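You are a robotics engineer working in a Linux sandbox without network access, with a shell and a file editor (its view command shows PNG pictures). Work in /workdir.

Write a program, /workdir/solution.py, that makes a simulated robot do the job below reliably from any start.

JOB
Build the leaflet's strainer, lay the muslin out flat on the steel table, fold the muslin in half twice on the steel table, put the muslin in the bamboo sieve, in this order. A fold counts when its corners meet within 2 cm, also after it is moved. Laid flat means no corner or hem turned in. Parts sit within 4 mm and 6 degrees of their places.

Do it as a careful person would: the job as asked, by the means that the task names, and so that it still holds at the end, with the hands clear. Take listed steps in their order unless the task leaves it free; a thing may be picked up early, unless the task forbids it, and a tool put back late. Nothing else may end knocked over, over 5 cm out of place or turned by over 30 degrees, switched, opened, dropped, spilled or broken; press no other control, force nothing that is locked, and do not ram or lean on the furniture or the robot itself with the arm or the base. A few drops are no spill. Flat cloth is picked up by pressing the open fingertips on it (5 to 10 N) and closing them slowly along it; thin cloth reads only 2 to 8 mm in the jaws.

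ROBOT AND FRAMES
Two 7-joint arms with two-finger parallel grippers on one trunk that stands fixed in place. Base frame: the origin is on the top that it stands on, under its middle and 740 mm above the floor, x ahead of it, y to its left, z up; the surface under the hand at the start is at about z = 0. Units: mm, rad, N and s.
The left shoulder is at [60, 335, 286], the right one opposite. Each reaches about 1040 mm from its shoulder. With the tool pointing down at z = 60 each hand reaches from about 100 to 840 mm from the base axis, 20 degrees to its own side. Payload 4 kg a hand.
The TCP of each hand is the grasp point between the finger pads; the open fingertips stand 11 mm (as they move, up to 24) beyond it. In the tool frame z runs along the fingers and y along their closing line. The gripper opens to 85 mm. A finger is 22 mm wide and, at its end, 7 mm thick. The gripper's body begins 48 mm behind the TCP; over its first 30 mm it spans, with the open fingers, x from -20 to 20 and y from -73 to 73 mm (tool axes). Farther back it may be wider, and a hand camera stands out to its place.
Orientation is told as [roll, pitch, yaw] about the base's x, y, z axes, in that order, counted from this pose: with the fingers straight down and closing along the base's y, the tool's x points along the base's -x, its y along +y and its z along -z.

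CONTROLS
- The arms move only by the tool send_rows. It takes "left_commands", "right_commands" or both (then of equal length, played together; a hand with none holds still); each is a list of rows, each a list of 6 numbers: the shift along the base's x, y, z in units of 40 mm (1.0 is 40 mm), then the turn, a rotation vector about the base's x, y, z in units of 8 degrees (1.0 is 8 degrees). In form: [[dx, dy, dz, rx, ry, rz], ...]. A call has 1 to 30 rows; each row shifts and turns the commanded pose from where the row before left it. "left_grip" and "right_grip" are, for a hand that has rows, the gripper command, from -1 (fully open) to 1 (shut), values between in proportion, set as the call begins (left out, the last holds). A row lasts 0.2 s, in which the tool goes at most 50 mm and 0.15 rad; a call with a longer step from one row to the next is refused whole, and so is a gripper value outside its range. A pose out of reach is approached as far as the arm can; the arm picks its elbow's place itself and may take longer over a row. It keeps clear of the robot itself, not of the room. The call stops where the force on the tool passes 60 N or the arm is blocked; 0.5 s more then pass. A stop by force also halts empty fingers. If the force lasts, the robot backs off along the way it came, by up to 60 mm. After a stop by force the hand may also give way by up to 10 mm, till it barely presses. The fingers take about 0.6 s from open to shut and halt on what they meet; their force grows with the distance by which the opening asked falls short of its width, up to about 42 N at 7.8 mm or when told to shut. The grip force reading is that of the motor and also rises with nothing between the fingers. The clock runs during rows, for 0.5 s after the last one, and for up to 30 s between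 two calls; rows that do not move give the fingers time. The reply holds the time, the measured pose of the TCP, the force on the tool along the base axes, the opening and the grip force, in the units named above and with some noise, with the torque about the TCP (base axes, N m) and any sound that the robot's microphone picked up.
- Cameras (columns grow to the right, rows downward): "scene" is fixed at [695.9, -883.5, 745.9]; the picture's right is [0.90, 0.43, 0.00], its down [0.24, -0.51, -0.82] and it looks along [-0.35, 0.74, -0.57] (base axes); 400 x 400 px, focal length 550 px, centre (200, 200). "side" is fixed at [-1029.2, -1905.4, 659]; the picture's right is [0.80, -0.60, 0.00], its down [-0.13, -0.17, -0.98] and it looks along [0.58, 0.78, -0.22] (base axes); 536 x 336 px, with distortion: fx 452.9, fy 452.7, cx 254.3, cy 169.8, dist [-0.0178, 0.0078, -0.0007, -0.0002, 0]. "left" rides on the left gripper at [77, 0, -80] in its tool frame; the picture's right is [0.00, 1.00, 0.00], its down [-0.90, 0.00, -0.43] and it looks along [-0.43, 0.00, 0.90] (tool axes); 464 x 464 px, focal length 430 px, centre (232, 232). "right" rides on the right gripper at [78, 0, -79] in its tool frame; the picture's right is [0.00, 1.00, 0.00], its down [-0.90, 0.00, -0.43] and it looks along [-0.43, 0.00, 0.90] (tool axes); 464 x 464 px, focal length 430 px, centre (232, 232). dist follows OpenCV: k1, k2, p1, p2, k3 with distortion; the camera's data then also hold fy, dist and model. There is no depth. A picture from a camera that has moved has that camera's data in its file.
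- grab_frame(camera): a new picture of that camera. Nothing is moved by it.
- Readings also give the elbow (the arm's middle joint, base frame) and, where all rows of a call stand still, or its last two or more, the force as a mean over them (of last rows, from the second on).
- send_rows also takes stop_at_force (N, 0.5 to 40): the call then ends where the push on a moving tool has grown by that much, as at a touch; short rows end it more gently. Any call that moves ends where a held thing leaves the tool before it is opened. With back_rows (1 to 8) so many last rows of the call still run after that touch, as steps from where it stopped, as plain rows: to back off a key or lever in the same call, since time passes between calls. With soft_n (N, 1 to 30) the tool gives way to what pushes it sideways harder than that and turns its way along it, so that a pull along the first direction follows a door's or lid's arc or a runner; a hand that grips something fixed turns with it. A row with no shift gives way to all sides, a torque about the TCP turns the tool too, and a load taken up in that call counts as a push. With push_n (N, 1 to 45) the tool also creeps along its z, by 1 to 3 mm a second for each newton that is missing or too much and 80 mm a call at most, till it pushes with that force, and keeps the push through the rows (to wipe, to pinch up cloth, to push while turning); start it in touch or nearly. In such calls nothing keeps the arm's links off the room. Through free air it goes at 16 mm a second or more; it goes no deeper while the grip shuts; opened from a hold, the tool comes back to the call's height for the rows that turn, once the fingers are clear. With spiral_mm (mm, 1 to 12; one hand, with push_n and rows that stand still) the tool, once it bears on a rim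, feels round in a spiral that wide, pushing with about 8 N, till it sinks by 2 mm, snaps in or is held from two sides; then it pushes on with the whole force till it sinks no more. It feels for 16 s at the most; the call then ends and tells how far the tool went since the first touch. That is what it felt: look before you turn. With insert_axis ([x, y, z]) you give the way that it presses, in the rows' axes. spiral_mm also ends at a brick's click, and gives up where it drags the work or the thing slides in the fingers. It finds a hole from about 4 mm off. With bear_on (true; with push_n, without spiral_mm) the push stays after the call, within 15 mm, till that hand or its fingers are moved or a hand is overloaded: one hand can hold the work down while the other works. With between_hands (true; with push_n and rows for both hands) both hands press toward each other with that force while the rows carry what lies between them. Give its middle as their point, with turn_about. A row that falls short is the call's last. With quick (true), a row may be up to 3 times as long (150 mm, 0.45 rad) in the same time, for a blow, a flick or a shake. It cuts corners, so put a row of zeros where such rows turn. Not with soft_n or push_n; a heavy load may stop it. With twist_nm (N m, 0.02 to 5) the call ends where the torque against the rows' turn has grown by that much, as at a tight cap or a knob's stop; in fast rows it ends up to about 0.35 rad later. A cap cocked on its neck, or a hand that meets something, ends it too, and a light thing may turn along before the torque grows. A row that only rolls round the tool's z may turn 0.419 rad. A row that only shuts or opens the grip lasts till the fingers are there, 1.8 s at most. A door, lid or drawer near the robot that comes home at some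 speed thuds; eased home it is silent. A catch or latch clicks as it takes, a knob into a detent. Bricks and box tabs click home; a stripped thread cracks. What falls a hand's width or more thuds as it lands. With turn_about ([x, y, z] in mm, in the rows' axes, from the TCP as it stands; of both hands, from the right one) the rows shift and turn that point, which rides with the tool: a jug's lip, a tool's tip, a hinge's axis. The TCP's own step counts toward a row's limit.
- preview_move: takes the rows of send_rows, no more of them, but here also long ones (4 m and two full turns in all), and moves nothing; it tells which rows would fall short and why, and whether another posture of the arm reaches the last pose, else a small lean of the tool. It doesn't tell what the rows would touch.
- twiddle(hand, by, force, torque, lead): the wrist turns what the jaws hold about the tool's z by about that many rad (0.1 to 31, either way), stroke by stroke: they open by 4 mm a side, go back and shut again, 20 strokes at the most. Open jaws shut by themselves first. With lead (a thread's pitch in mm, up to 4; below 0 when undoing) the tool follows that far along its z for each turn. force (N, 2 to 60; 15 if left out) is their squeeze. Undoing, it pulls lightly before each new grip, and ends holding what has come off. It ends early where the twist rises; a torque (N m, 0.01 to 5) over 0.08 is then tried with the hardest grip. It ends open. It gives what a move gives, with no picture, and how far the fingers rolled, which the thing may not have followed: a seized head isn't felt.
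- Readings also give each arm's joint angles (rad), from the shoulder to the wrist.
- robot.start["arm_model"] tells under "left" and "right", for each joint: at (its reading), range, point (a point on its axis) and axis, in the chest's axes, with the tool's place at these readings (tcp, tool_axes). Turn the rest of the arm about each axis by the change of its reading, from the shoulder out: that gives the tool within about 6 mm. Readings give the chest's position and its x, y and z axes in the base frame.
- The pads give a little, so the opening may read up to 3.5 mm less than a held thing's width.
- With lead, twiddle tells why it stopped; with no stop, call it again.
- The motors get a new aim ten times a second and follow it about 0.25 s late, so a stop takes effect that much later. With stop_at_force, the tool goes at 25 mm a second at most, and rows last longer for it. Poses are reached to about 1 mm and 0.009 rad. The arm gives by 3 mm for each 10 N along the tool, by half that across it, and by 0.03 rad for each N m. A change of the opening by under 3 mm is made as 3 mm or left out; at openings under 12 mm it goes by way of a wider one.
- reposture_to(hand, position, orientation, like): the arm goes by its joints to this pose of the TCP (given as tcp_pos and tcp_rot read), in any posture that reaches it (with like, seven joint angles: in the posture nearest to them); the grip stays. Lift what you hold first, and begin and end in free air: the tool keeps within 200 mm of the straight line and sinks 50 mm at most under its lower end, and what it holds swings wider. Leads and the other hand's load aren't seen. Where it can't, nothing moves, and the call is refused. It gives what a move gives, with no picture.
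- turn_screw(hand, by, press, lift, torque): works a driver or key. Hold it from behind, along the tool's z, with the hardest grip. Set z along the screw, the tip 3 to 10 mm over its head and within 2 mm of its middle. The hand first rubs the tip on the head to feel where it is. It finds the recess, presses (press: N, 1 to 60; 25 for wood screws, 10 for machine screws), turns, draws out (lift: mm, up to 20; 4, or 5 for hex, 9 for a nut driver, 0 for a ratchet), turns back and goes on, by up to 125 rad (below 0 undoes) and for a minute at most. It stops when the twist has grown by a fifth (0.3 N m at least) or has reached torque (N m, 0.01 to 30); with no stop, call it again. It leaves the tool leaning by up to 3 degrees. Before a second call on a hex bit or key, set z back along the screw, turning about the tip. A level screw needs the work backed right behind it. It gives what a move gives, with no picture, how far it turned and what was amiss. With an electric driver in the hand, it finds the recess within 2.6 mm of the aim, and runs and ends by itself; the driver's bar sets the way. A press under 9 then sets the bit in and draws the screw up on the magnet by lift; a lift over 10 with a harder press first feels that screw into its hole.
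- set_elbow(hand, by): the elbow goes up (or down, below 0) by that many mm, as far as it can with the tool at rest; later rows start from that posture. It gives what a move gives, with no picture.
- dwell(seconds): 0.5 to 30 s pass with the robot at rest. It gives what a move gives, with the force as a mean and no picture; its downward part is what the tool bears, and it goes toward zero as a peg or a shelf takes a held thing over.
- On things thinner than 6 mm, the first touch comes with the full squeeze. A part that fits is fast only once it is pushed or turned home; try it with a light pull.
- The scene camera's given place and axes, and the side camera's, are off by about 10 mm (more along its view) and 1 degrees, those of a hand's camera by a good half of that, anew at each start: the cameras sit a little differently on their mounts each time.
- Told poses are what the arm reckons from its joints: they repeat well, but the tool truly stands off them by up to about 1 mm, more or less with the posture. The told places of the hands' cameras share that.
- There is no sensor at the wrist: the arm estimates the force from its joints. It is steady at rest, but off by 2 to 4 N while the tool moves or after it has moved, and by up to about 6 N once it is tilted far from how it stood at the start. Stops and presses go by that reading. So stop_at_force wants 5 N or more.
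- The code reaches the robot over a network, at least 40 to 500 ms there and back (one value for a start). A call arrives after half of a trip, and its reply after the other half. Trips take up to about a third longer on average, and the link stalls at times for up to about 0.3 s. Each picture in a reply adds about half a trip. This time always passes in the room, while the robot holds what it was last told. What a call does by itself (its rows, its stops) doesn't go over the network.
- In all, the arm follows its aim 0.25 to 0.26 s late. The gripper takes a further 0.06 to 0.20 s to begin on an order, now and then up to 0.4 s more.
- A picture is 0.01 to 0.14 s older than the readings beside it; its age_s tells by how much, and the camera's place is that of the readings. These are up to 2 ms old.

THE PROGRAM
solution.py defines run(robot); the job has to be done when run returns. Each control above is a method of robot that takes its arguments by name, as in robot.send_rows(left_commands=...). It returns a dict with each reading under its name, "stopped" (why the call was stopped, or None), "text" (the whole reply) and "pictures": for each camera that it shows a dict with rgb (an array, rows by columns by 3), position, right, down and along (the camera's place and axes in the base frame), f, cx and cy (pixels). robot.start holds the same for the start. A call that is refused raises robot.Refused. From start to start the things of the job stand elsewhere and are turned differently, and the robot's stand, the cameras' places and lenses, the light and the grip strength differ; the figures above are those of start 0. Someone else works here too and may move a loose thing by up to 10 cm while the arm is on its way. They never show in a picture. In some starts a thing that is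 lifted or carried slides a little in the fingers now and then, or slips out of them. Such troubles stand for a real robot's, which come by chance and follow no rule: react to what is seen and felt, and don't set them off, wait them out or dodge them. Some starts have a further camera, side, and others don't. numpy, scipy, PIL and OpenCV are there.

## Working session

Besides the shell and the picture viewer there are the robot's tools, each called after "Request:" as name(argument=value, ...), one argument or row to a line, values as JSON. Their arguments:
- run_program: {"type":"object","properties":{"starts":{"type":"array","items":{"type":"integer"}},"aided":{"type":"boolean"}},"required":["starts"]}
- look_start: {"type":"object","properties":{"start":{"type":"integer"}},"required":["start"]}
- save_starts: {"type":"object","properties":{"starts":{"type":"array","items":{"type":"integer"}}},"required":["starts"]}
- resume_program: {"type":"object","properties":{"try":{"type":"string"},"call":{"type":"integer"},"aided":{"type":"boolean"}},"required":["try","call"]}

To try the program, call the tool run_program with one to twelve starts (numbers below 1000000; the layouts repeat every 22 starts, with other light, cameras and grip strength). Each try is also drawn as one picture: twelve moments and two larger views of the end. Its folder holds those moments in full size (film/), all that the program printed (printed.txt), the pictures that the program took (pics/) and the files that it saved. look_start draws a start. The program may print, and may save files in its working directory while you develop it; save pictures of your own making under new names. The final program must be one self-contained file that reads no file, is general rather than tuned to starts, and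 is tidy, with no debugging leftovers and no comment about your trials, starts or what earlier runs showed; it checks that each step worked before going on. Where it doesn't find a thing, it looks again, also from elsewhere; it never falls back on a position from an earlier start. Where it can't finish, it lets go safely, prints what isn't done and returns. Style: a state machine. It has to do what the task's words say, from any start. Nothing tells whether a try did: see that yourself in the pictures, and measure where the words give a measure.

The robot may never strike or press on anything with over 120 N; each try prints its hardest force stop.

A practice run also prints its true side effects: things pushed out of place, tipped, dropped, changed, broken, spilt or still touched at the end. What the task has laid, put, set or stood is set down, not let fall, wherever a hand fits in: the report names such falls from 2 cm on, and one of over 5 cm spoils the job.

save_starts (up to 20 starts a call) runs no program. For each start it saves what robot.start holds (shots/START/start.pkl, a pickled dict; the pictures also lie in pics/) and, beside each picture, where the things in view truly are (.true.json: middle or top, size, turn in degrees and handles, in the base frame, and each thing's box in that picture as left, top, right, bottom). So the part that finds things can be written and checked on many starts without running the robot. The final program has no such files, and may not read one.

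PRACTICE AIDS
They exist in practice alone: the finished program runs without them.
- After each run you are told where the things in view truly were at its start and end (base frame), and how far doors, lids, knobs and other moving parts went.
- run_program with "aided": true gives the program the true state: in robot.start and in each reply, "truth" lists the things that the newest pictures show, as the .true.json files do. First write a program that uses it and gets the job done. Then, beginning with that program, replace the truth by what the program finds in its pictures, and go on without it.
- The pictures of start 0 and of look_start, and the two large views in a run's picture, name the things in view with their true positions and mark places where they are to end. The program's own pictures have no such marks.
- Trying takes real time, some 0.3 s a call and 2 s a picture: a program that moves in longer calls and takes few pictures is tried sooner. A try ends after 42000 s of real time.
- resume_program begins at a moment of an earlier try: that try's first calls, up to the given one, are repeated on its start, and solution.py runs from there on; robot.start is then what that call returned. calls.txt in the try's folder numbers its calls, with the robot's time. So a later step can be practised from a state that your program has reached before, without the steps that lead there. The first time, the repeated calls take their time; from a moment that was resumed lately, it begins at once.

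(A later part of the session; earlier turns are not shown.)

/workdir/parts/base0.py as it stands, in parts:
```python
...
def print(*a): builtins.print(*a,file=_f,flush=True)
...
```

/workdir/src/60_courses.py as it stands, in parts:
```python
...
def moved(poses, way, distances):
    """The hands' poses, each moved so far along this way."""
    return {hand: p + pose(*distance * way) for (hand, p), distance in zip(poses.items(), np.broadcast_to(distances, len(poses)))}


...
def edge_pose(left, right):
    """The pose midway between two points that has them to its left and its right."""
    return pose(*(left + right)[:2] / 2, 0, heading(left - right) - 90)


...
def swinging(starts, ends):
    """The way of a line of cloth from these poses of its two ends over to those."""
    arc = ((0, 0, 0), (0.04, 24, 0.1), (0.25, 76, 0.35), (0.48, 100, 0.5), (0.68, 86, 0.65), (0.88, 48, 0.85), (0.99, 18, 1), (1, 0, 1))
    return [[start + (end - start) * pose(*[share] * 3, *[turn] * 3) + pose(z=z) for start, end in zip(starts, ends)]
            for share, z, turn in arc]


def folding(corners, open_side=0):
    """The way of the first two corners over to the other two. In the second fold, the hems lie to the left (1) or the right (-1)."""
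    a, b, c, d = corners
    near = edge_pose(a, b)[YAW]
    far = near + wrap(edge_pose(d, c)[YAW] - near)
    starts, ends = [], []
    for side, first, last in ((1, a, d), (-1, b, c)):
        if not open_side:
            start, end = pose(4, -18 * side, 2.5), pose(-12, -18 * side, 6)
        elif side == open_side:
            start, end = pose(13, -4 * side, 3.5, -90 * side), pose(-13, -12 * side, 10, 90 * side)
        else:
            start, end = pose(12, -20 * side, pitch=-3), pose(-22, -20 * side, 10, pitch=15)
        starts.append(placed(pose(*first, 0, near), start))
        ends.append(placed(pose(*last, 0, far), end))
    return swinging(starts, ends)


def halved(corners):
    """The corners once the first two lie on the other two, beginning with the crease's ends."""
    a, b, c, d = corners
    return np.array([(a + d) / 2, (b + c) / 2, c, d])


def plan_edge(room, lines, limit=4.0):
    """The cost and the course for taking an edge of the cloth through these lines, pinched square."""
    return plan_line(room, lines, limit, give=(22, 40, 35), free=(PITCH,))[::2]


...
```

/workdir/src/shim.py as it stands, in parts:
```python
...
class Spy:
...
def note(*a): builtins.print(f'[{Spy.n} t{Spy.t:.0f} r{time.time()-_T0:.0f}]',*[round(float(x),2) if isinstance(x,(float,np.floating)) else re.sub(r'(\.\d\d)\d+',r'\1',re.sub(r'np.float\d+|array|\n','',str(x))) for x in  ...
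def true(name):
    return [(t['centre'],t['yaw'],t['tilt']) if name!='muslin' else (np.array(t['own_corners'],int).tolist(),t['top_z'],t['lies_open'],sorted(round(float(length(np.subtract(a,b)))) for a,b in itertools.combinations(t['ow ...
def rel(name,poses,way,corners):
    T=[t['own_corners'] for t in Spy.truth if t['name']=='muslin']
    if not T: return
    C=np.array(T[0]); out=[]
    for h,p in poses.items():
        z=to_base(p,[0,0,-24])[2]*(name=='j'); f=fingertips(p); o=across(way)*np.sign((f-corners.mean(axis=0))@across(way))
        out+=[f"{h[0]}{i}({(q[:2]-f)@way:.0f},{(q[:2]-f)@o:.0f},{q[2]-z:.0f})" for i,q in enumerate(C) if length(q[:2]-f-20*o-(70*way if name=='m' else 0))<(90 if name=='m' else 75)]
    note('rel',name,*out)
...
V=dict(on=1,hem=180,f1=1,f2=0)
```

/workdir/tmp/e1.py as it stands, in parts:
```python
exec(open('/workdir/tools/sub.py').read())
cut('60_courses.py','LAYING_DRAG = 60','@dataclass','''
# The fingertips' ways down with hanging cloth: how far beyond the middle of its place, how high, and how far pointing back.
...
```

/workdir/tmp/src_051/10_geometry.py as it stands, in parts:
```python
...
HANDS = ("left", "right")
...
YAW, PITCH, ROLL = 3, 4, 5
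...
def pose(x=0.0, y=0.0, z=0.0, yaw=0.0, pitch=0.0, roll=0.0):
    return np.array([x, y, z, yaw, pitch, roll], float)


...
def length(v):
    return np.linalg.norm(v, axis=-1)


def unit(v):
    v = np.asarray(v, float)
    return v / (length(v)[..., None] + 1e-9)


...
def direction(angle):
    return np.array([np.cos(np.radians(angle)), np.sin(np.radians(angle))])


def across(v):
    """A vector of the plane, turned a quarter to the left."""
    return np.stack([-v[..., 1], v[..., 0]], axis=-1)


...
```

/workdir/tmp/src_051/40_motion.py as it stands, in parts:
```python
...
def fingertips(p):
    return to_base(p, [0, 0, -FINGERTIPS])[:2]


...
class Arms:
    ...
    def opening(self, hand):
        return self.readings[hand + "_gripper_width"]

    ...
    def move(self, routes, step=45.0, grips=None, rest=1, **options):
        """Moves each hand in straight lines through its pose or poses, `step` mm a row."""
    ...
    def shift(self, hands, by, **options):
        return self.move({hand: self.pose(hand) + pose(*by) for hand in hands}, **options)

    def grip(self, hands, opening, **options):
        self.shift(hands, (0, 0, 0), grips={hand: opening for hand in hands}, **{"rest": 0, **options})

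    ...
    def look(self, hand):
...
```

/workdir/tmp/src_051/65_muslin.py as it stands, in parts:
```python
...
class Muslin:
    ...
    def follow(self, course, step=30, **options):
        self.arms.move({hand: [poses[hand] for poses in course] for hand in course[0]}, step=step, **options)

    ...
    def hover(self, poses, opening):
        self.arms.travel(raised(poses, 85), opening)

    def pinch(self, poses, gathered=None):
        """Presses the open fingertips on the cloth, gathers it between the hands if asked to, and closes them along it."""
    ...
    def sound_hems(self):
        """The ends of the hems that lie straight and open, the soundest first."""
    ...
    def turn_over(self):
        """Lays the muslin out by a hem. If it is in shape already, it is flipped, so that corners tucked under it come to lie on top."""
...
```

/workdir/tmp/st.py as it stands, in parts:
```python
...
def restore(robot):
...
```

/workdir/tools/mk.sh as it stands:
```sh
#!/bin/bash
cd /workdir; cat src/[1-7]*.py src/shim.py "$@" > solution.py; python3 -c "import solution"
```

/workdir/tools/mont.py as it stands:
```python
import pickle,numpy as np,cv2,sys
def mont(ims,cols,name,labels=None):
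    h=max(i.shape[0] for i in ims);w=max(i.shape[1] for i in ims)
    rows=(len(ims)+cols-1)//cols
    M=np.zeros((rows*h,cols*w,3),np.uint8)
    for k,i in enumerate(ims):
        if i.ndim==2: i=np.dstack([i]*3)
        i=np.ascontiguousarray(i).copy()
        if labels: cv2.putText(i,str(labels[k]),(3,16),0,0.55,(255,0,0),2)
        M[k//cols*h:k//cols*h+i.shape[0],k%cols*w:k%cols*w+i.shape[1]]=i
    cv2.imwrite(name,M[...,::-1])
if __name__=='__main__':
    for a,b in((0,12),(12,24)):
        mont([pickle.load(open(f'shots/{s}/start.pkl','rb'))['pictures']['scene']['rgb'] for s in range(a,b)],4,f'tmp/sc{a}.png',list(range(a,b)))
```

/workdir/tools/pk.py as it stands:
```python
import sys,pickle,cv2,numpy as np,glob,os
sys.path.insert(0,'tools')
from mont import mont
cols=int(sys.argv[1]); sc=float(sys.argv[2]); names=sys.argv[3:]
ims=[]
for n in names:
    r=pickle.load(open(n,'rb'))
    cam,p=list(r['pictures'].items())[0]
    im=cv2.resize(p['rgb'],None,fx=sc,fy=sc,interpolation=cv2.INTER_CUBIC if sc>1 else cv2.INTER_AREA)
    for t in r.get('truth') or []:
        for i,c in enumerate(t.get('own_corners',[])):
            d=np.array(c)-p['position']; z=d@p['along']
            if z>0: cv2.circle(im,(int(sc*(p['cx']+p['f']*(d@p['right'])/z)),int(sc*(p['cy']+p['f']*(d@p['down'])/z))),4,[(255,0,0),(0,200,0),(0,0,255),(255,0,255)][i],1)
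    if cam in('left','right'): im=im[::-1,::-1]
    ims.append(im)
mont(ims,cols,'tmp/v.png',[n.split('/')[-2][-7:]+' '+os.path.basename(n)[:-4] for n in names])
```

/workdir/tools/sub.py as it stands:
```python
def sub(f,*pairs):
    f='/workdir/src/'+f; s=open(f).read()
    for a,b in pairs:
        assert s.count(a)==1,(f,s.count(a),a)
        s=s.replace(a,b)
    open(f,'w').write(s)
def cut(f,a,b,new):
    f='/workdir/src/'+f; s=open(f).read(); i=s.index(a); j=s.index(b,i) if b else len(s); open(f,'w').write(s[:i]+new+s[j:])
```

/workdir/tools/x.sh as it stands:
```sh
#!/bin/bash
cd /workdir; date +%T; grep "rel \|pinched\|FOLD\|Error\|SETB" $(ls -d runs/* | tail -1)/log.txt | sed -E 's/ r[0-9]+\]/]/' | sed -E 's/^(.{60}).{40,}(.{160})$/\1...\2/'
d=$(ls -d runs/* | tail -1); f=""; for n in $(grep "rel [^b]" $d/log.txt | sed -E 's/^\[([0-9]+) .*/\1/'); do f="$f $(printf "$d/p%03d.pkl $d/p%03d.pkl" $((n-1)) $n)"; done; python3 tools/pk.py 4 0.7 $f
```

```bash
cd /workdir && cat > tmp/x.py <<'EOF'
def shot(M,name,poses,way,corners):
    for h in HANDS: M.arms.look(h)
    rel(name,poses,way,corners)
def xfold(M):
    A=M.arms; options=[]
    for k in (1,3) if M.folds else range(4):
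        corners=np.roll(M.outline.corners,-k,axis=0); way=direction(edge_pose(*corners[:2])[YAW])
        side=int(np.sign(across(way)@M.way))*M.folds
        cost,course=plan_edge(M.room,folding(corners,side))
        options.append((cost+3*(not M.folds and way@M.way<0.7),course,corners,way,side))
    _,course,corners,way,side=min(options,key=lambda o:o[0]); note('FOLD',[o[0] for o in options],[p[3:] for p in course[0].values()],[p[3:] for p in course[-1].values()])
    far=corners[:1:-1]
    pinchers=[h for h in HANDS if side and (fingertips(course[0][h])-corners.mean(axis=0))@M.way<0]; clampers=[h for h in HANDS if h not in pinchers]
    M.hover(course[0],38); shot(M,'B',course[0],way,corners[:2])
    if pinchers: M.pinch({h:course[0][h] for h in pinchers})
    A.move({h:course[0][h] for h in clampers},step=20,rest=2); A.grip(clampers,0); note('pinched',[A.opening(h) for h in HANDS])
    M.follow(course[1:2],18); shot(M,'j',course[1],way,corners[:2])
    M.follow(course[2:],18,despite_slips=True); shot(M,'e',course[-1],way,far)
    A.grip(HANDS,16); A.shift(HANDS,(0,0,70),step=12,rest=2); shot(M,'u',course[-1],way,far)
    if not M.folds: M.way=way
    M.folds,M.place=M.folds+1,halved(corners).mean(axis=0)
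def begin(robot):
    job=restore(Spy(robot)); M=job.muslin; M.look()
    C=np.array(true('muslin')[0][0])[:,:2]; M.way=unit(C[1]+C[2]-C[0]-C[3]); return job,M
def run(robot):
  try: body(*begin(robot))
  except Exception as e: note(traceback.format_exc()); print('EXC',e)
EOF
cat > tmp/r.py <<'EOF'
def body(job,M):
    hems=sorted(M.sound_hems(),key=lambda h:(h[0]+h[1])@M.way)[:1]; M.sound_hems=lambda:hems; V['f2']=1
    M.turn_over(); M.look(); xfold(M); M.look(); xfold(M); M.look()
EOF
tools/mk.sh tmp/st.py tmp/x.py tmp/r.py; sed -i 's/pk.py 4 0.7/pk.py ${1:-4} ${2:-0.7}/' tools/x.sh
```

```text
(no output)
```

Request:
resume_program(
  try="049_start103",
  call=145,
  aided=true,
)

```text
start 103: the program ran to its end; ended at 498 s after 62 calls; force stops 0; side effects: none; picture: runs/057_start103/film.png
truly, at the start (base frame, mm): sieve batten middle [442.0, 260.0, 13.0], turned -86.0 degrees; sieve batten middle [590.0, 158.0, 13.0], turned -50.0 degrees; bamboo sieve middle [269.0, 189.0, 21.0], turned 75.0 degrees; muslin middle [382.0, -80.0, 14.0], its own corners [[494.0, -103.0, 1.0], [461.0, -7.0, 1.0], [313.0, -92.0, 1.0], [300.0, -174.0, 1.0]], 26% lying open; steel table top [320.0, -54.0, 0.0], turned 90.0 degrees; bamboo sieve top [269.0, 189.0, 4.0], turned -105.0 degrees; light switch rocker middle [734.0, 150.0, 453.0], turned to 7.0 degrees (shut -7.0, open 7.0); strainer leaflet middle [610.0, -188.0, 133.0], turned -90.0 degrees; blue syrup pan middle [340.0, -370.0, 38.0], turned 0.0 degrees
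truly, at the end (base frame, mm): sieve batten middle [341.0, -426.0, 79.0], turned 0.0 degrees; sieve batten middle [342.0, -316.0, 79.0], turned 0.0 degrees; bamboo sieve middle [340.0, -371.0, 104.0], turned 90.0 degrees; muslin middle [480.0, 171.0, 4.0], its own corners [[550.0, 213.0, 9.0], [548.0, 216.0, 7.0], [580.0, 221.0, 2.0], [548.0, 200.0, 8.0]], 28% lying open; steel table top [320.0, -54.0, 0.0], turned 90.0 degrees; light switch rocker middle [734.0, 150.0, 453.0], turned to 7.0 degrees (shut -7.0, open 7.0); strainer leaflet middle [610.0, -188.0, 133.0], turned -90.0 degrees
truly, parts that move: light switch rocker turns from -7 (shut) to 7 (open) degrees: 7 at the start, 7 to 7 on the way, 7 at the end
```

```bash
/workdir/tools/x.sh 6 0.56
```

```text
01:20:22
[6 t392] rel b l0(-2,20,10) r3(-11,24,1)
[9 t400] pinched [1.6, 7.6]
[12 t401] rel j l0(-9,20,-0) r3(-6,22,-12)
[18 t414] rel u l0(11,23,12) r3(-6,13,19)
[22 t422] FOLD [(3.03), (3.38), (0.14), (3.03)] [([62.1, 18. ,  0. ]), ([242.1,   0. ,   0. ])] [([60.9,  6. ,  0. ]), ([240.9,   0. ,   0. ])]
[25 t430] rel B l1(2,16,11) r2(2,16,15)
[27 t435] pinched [1.6, 1.6]
[30 t437] rel j l1(1,17,7) r2(0,17,7)
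[33 t444] rel e l0(11,10,7) l1(0,15,16) r2(0,18,14) r3(-15,0,9)
[37 t449] rel u l0(21,11,11) l1(16,17,12) r2(9,18,9) r3(-21,-11,7)
[41 t458] FOLD [(0.77), (0.33)] [([149.3,  24. ,  -3. ]), ([239.3,   0. ,   0. ])] [([148.2,  18. ,  15. ]), ([70.2, -6. ,  0. ])]
[44 t465] rel B r2(-12,3,9) r3(16,-29,7)
[47 t472] pinched [2.9]
[49 t476] pinched [2.9, 1.9]
[52 t478] rel j r2(-26,-7,7) r3(11,-24,-4)
[55 t486] rel e r0(16,-22,11) r1(19,-28,6) r2(14,-16,21) r3(2,-17,5)
[59 t492] rel u r0(20,-26,9) r1(22,-29,7) r2(43,-4,2) r3(8,-21,8)
```

View /workdir/tmp/v.png

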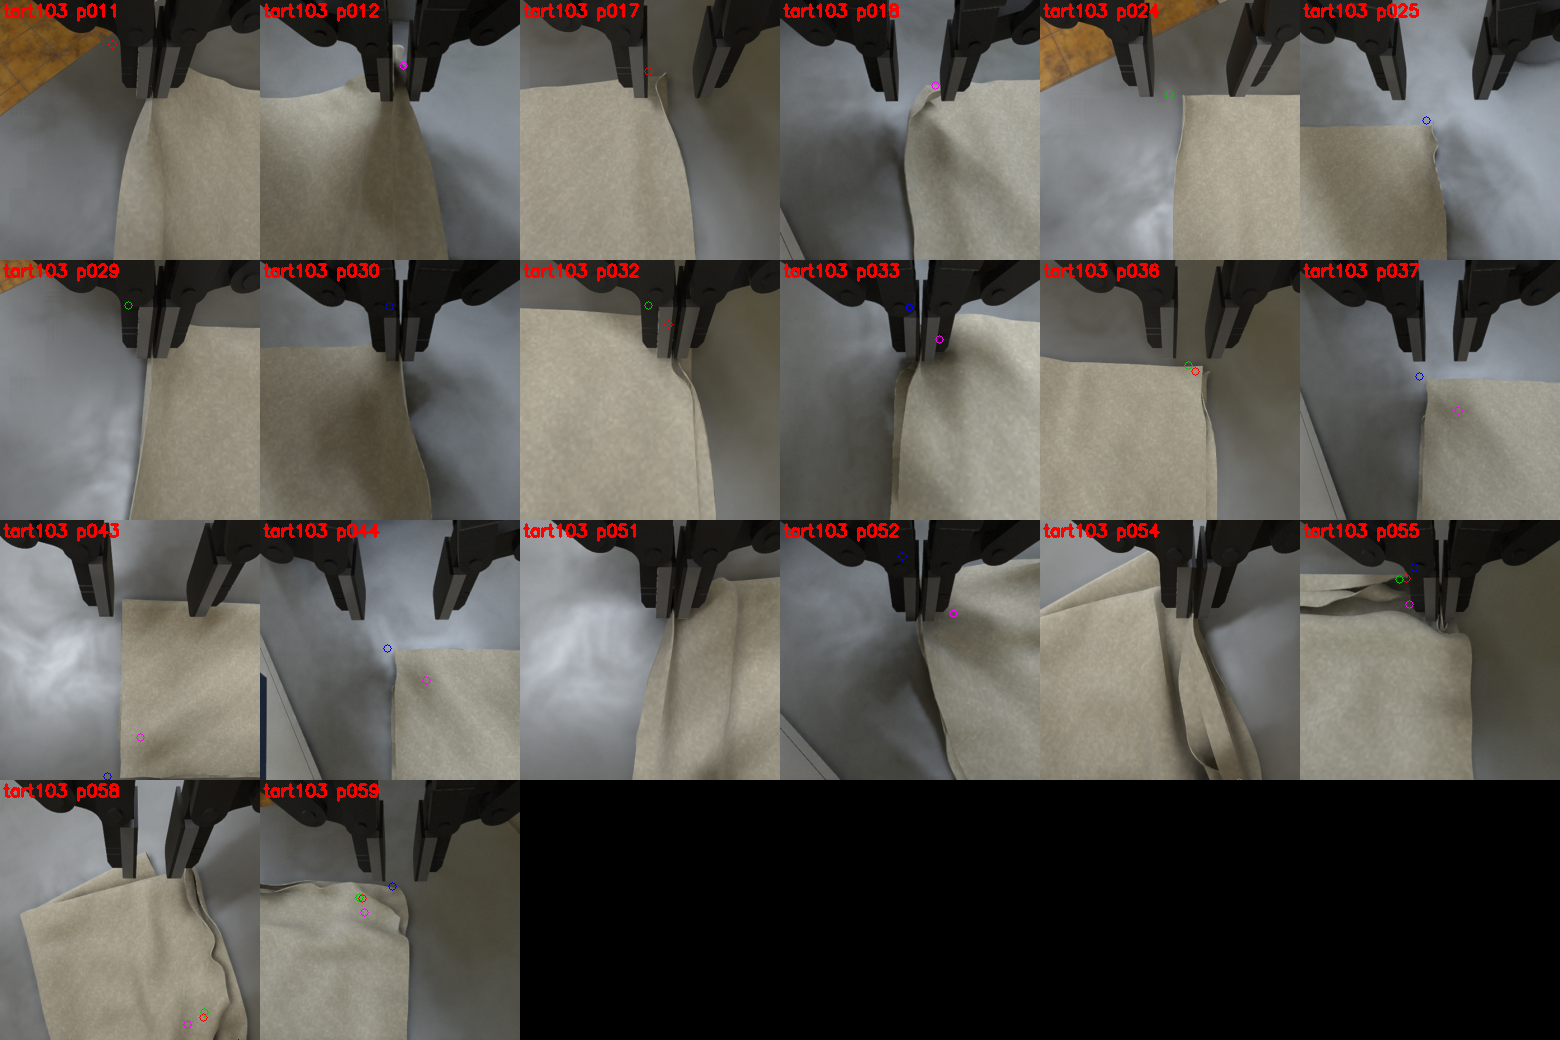

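```bash
cd /workdir && python3 - <<'EOF'
s=open('tmp/x.py').read()
s=s.replace("def xfold(M):","def xfold(M,pick=0,watch=()):").replace("min(options,key=lambda o:o[0]); note","sorted(options,key=lambda o:o[0])[pick]; note")
s=s.replace("    M.follow(course[2:],18,despite_slips=True); shot","""    j=2
    for k in watch: M.follow(course[j:k+1],18,despite_slips=True); shot(M,f'w{k}',course[-1],way,far); j=k+1
    M.follow(course[j:],18,despite_slips=True); shot""")
open('tmp/x.py','w').write(s)
EOF
cat > tmp/r.py <<'EOF'
def body(job,M):
    C=np.array(true('muslin')[0][0])[:,:2]; M.way=unit(C.mean(axis=0)-M.place); M.folds=1
    xfold(M,1,(2,3,4,5)); M.look()
EOF
sed -n '1,3p' runs/057_start103/calls.txt; grep -c . runs/057_start103/calls.txt; sed -n '180,190p' runs/057_start103/calls.txt | cut -c1-100
```

```text
1 6.2 s reposture_to
2 11.7 s reposture_to
3 13.2 s send_rows
207
180 448.9 s send_rows
181 449.3 s grab_frame
182 449.9 s grab_frame
183 455.7 s send_rows
184 458.0 s reposture_to
185 458.5 s grab_frame
186 459.1 s grab_frame
187 464.6 s send_rows
188 465.0 s grab_frame
189 465.6 s grab_frame
190 468.0 s send_rows
```

```bash
cd /workdir && python3 tools/st.py 049_start103:145 057_start103:184 && tools/mk.sh tmp/st.py tmp/x.py tmp/r.py
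```

```text
(no output)
```

Request:
resume_program(
  try="057_start103",
  call=184,
  aided=true,
)

```text
start 103: the program ran to its end; ended at 527 s after 37 calls; force stops 0; side effects: none; picture: runs/058_start103/film.png
truly, at the start (base frame, mm): sieve batten middle [442.0, 260.0, 13.0], turned -86.0 degrees; sieve batten middle [590.0, 158.0, 13.0], turned -50.0 degrees; bamboo sieve middle [269.0, 189.0, 21.0], turned 75.0 degrees; muslin middle [382.0, -80.0, 14.0], its own corners [[494.0, -103.0, 1.0], [461.0, -7.0, 1.0], [313.0, -92.0, 1.0], [300.0, -174.0, 1.0]], 26% lying open; steel table top [320.0, -54.0, 0.0], turned 90.0 degrees; bamboo sieve top [269.0, 189.0, 4.0], turned -105.0 degrees; light switch rocker middle [734.0, 150.0, 453.0], turned to 7.0 degrees (shut -7.0, open 7.0); strainer leaflet middle [610.0, -188.0, 133.0], turned -90.0 degrees; blue syrup pan middle [340.0, -370.0, 38.0], turned 0.0 degrees
truly, at the end (base frame, mm): sieve batten middle [341.0, -426.0, 79.0], turned 0.0 degrees; sieve batten middle [342.0, -316.0, 79.0], turned 0.0 degrees; bamboo sieve middle [340.0, -371.0, 104.0], turned 90.0 degrees; muslin middle [382.0, 39.0, 5.0], its own corners [[378.0, 83.0, 9.0], [375.0, 75.0, 6.0], [412.0, -65.0, 4.0], [398.0, -23.0, 7.0]], 24% lying open; steel table top [320.0, -54.0, 0.0], turned 90.0 degrees; bamboo sieve top [340.0, -371.0, 87.0], turned 180.0 degrees; light switch rocker middle [734.0, 150.0, 453.0], turned to 7.0 degrees (shut -7.0, open 7.0); strainer leaflet middle [610.0, -188.0, 133.0], turned -90.0 degrees
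truly, parts that move: light switch rocker turns from -7 (shut) to 7 (open) degrees: 7 at the start, 7 to 7 on the way, 7 at the end
```

```bash
/workdir/tools/x.sh 6 0.56
```

```text
01:28:23
[3 t474] FOLD [(0.75), (0.33)] [([ 58.3, -24. ,   0. ]), ([148.3,  12. ,   3. ])] [([233.2, -12. ,  -6. ]), ([149.2,  18. , -15. ])]
[6 t480] rel B r0(-7,-1,11) r1(-12,-7,12)
[9 t487] pinched [2.4]
[11 t491] pinched [2.4, 0.0]
[14 t493] rel j r0(-41,-18,-26) r1(-37,-22,-20)
[17 t496] rel w2 r2(-2,2,6) r3(-31,-31,7)
[20 t500] rel w3 r2(-2,2,6) r3(-31,-31,8)
[23 t503] rel w4 r2(-2,2,4) r3(-30,-30,8)
[26 t506] rel w5 r2(-2,2,3) r3(-30,-31,8)
[29 t510] rel e r2(1,3,4) r3(-27,-31,7)
[33 t516] rel u r2(1,3,4) r3(-27,-31,7)
```

View /workdir/tmp/v.png

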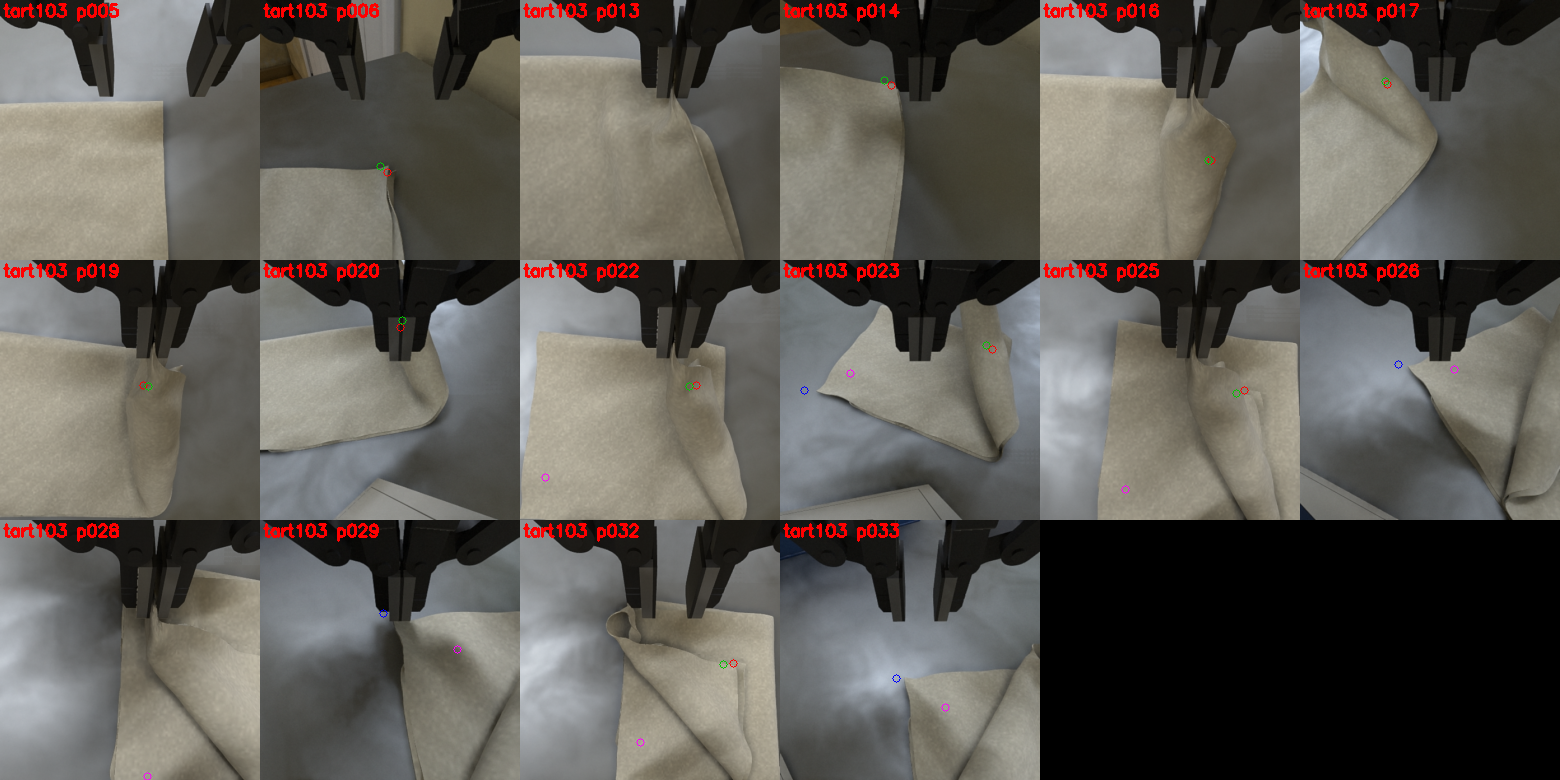

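```bash
cd /workdir && python3 - <<'EOF'
s=open('tmp/x.py').read()
s=s.replace("    A.move({h:course[0][h] for h in clampers}","""    def near(p):
        A.look('left'); A.look('right'); C=np.array(true('muslin')[0][0])[:,:2]; d=length(C-p); return C[d<d.min()+10].mean(axis=0)
    if side:
        h=clampers[0]; t=fingertips(course[0][h])-9*way; d=near(t-15*way)-t; note('FOLD drift',d)
        for k in (0,1): course[k][h]=course[k][h]+pose(*d*(1-0.5*k))
    A.move({h:course[0][h] for h in clampers}""")
s=s.replace("way,far); j=k+1\n","""way,far); j=k+1
    if side:
        t=fingertips(course[-1][h])+9*way+8*M.way; d=near(t)-t; note('FOLD drift',d); course=[moved(c,d,1) for c in course]
""")
open('tmp/x.py','w').write(s)
EOF
sed -i 's/(2,3,4,5)/(3,4)/' tmp/r.py; tools/mk.sh tmp/st.py tmp/x.py tmp/r.py
```

```text
(no output)
```

Request:
resume_program(
  try="057_start103",
  call=184,
  aided=true,
)

```text
start 103: the program ran to its end; ended at 523 s after 35 calls; force stops 0; side effects: none; picture: runs/059_start103/film.png
truly, at the start (base frame, mm): sieve batten middle [442.0, 260.0, 13.0], turned -86.0 degrees; sieve batten middle [590.0, 158.0, 13.0], turned -50.0 degrees; bamboo sieve middle [269.0, 189.0, 21.0], turned 75.0 degrees; muslin middle [382.0, -80.0, 14.0], its own corners [[494.0, -103.0, 1.0], [461.0, -7.0, 1.0], [313.0, -92.0, 1.0], [300.0, -174.0, 1.0]], 26% lying open; steel table top [320.0, -54.0, 0.0], turned 90.0 degrees; bamboo sieve top [269.0, 189.0, 4.0], turned -105.0 degrees; light switch rocker middle [734.0, 150.0, 453.0], turned to 7.0 degrees (shut -7.0, open 7.0); strainer leaflet middle [610.0, -188.0, 133.0], turned -90.0 degrees; blue syrup pan middle [340.0, -370.0, 38.0], turned 0.0 degrees
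truly, at the end (base frame, mm): sieve batten middle [341.0, -426.0, 79.0], turned 0.0 degrees; sieve batten middle [342.0, -316.0, 79.0], turned 0.0 degrees; bamboo sieve middle [340.0, -371.0, 104.0], turned 90.0 degrees; muslin middle [367.0, 23.0, 5.0], its own corners [[391.0, -52.0, 39.0], [374.0, -78.0, 7.0], [408.0, -65.0, 2.0], [393.0, -24.0, 2.0]], 25% lying open; steel table top [320.0, -54.0, 0.0], turned 90.0 degrees; bamboo sieve top [340.0, -371.0, 87.0], turned 180.0 degrees; light switch rocker middle [734.0, 150.0, 453.0], turned to 7.0 degrees (shut -7.0, open 7.0); strainer leaflet middle [610.0, -188.0, 133.0], turned -90.0 degrees
truly, parts that move: light switch rocker turns from -7 (shut) to 7 (open) degrees: 7 at the start, 7 to 7 on the way, 7 at the end
```

```bash
/workdir/tools/x.sh 4 0.7
```

```text
01:33:41
[3 t472] FOLD [(0.76), (0.33)] [([ 58.2, -24. ,   0. ]), ([148.2,  12. ,   3. ])] [([233., -12.,  -6.]), ([149.,  18., -15.])]
[6 t479] rel B r0(-7,-1,11) r1(-12,-7,12)
[9 t486] pinched [1.9]
[11 t486] FOLD drift [-2.8 25.9]
[13 t492] pinched [1.9, 1.9]
[16 t493] rel j r0(-12,-7,1) r1(-8,-7,7)
[19 t498] rel w3 r2(6,-7,7) r3(-26,-36,7)
[22 t501] rel w4 r2(6,-7,7) r3(-26,-36,7)
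[24 t501] FOLD drift [-11.3   9.8]
[27 t507] rel e r0(9,-3,11) r1(6,2,18) r2(7,14,1) r3(-22,-20,1)
[31 t513] rel u r0(3,-7,39) r1(34,-8,7) r2(5,14,2) r3(-22,-20,2)
```

View /workdir/tmp/v.png

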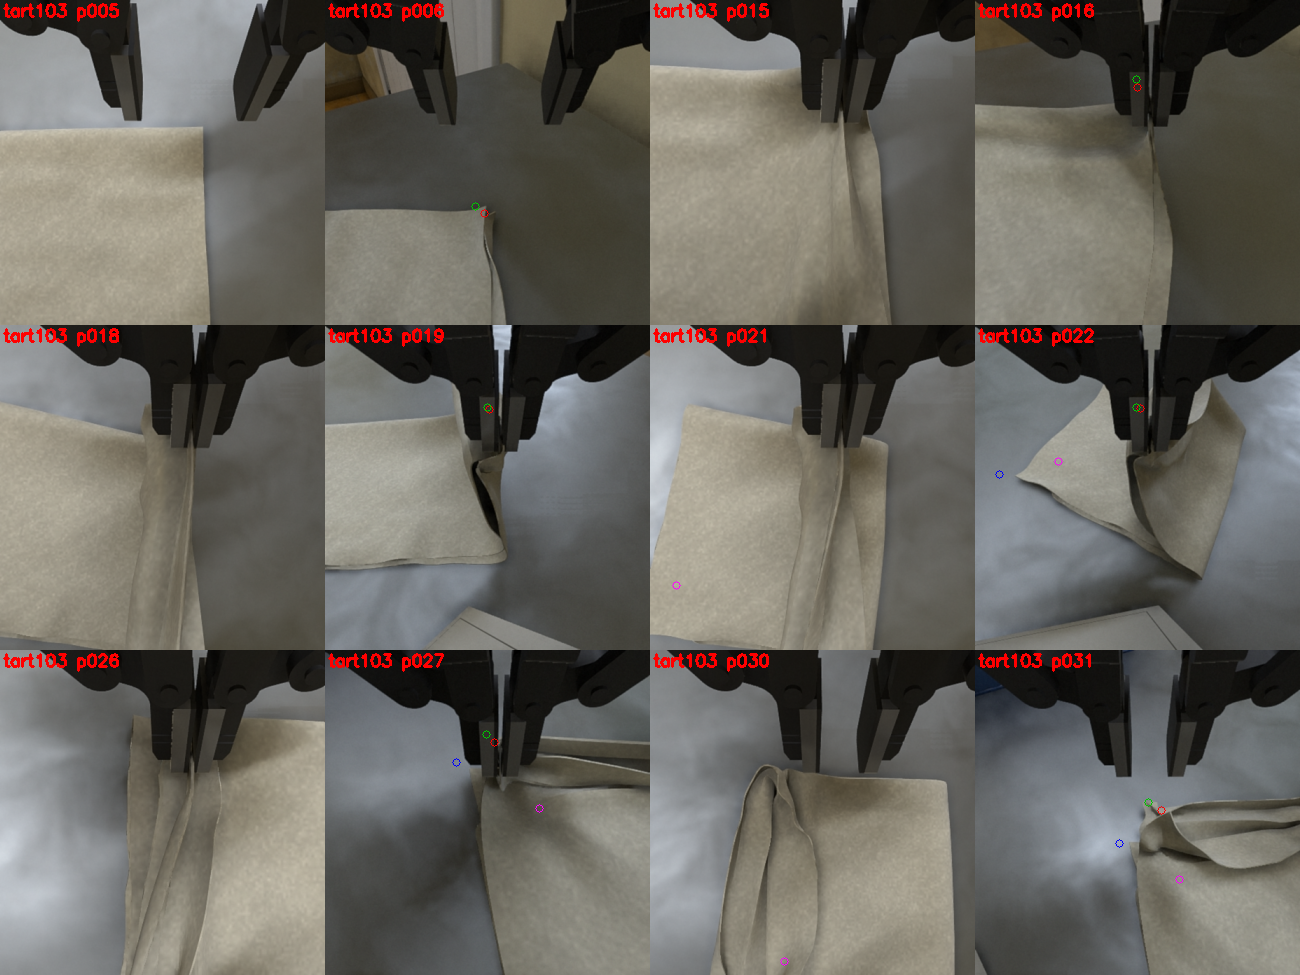

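```bash
cd /workdir && cat > /tmp/e.py <<'EOF'
exec(open('/workdir/tools/sub.py').read())
sub('60_courses.py',("(0.68, 86, 0.65), (0.88, 48, 0.85), (0.99, 18, 1), (1, 0, 1))","(0.66, 82, 0.65), (0.84, 42, 0.9), (0.95, 14, 1), (1, 0, 1))"),
("pose(12, -20 * side, pitch=-3), pose(-22, -20 * side, 10, pitch=15)","pose(13, -8 * side, 0, -90 * side, -3), pose(-13, -13 * side, 8, 90 * side)"),("pose(-13, -12 * side, 10, 90 * side)","pose(-13, -12 * side, 8, 90 * side)"))
EOF
python3 /tmp/e.py; sed -i 's/M.hover(course\[0\],38)/M.hover(course[0],30 if side else 38)/; s/d=near(t-15\*way)-t/d=near(t)-t/; s/d\*(1-0.5\*k))/d)/' tmp/x.py; sed -i 's/xfold(M,1,/xfold(M,-1,/' tmp/r.py; python3 - <<'EOF'
s=open('/workdir/tmp/x.py').read()
s=s.replace("    _,course,corners,way,side=sorted","    if pick<0: C=np.array(true('muslin')[0][0])[:,:2]; options=[o for o in options if (C[2]-C[1])@o[3]>0]\n    _,course,corners,way,side=sorted")
open('/workdir/tmp/x.py','w').write(s)
EOF
tools/mk.sh tmp/st.py tmp/x.py tmp/r.py
```

```text
(no output)
```

Request:
resume_program(
  try="057_start103",
  call=184,
  aided=true,
)

```text
start 103: the program ran to its end; ended at 528 s after 35 calls; force stops 0; side effects: none; picture: runs/060_start103/film.png
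truly, at the start (base frame, mm): sieve batten middle [442.0, 260.0, 13.0], turned -86.0 degrees; sieve batten middle [590.0, 158.0, 13.0], turned -50.0 degrees; bamboo sieve middle [269.0, 189.0, 21.0], turned 75.0 degrees; muslin middle [382.0, -80.0, 14.0], its own corners [[494.0, -103.0, 1.0], [461.0, -7.0, 1.0], [313.0, -92.0, 1.0], [300.0, -174.0, 1.0]], 26% lying open; steel table top [320.0, -54.0, 0.0], turned 90.0 degrees; bamboo sieve top [269.0, 189.0, 4.0], turned -105.0 degrees; light switch rocker middle [734.0, 150.0, 453.0], turned to 7.0 degrees (shut -7.0, open 7.0); strainer leaflet middle [610.0, -188.0, 133.0], turned -90.0 degrees; blue syrup pan middle [340.0, -370.0, 38.0], turned 0.0 degrees
truly, at the end (base frame, mm): sieve batten middle [342.0, -316.0, 79.0], turned 0.0 degrees; bamboo sieve middle [340.0, -371.0, 104.0], turned 90.0 degrees; muslin middle [383.0, 17.0, 4.0], its own corners [[393.0, -78.0, 20.0], [389.0, -90.0, 2.0], [397.0, -82.0, 1.0], [392.0, -36.0, 2.0]], 26% lying open; steel table top [320.0, -54.0, 0.0], turned 90.0 degrees; bamboo sieve top [340.0, -371.0, 87.0], turned 180.0 degrees; light switch rocker middle [734.0, 150.0, 453.0], turned to 7.0 degrees (shut -7.0, open 7.0); strainer leaflet middle [610.0, -188.0, 133.0], turned -90.0 degrees
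truly, parts that move: light switch rocker turns from -7 (shut) to 7 (open) degrees: 7 at the start, 7 to 7 on the way, 7 at the end
```

```bash
/workdir/tools/x.sh 4 0.7
```

```text
01:39:47
[3 t474] FOLD [(0.85)] [([58.3, 24. ,  0. ]), ([238.3,  12. ,   3. ])] [([227.1, -24. ,   0. ]), ([ 77.1, -18. ,  -6. ])]
[7 t486] rel B l0(-7,-1,11) l1(-12,-7,12)
[10 t493] pinched [1.9]
[12 t493] FOLD drift [-8.2 27.3]
[14 t498] pinched [1.9, 1.9]
[17 t500] rel j l0(-9,-3,1) l1(-9,-3,6)
[20 t504] rel w3 l2(-0,1,3) l3(-29,-30,8)
[23 t507] rel w4 l2(6,-0,3) l3(-25,-30,8)
[25 t507] FOLD drift [-6.   5.8]
[28 t514] rel e l0(10,-3,21) l1(2,-1,23) l2(25,6,1) l3(-14,-21,1)
[32 t520] rel u l0(24,2,20) l1(36,5,2) l2(25,8,1) l3(-12,-21,2)
```

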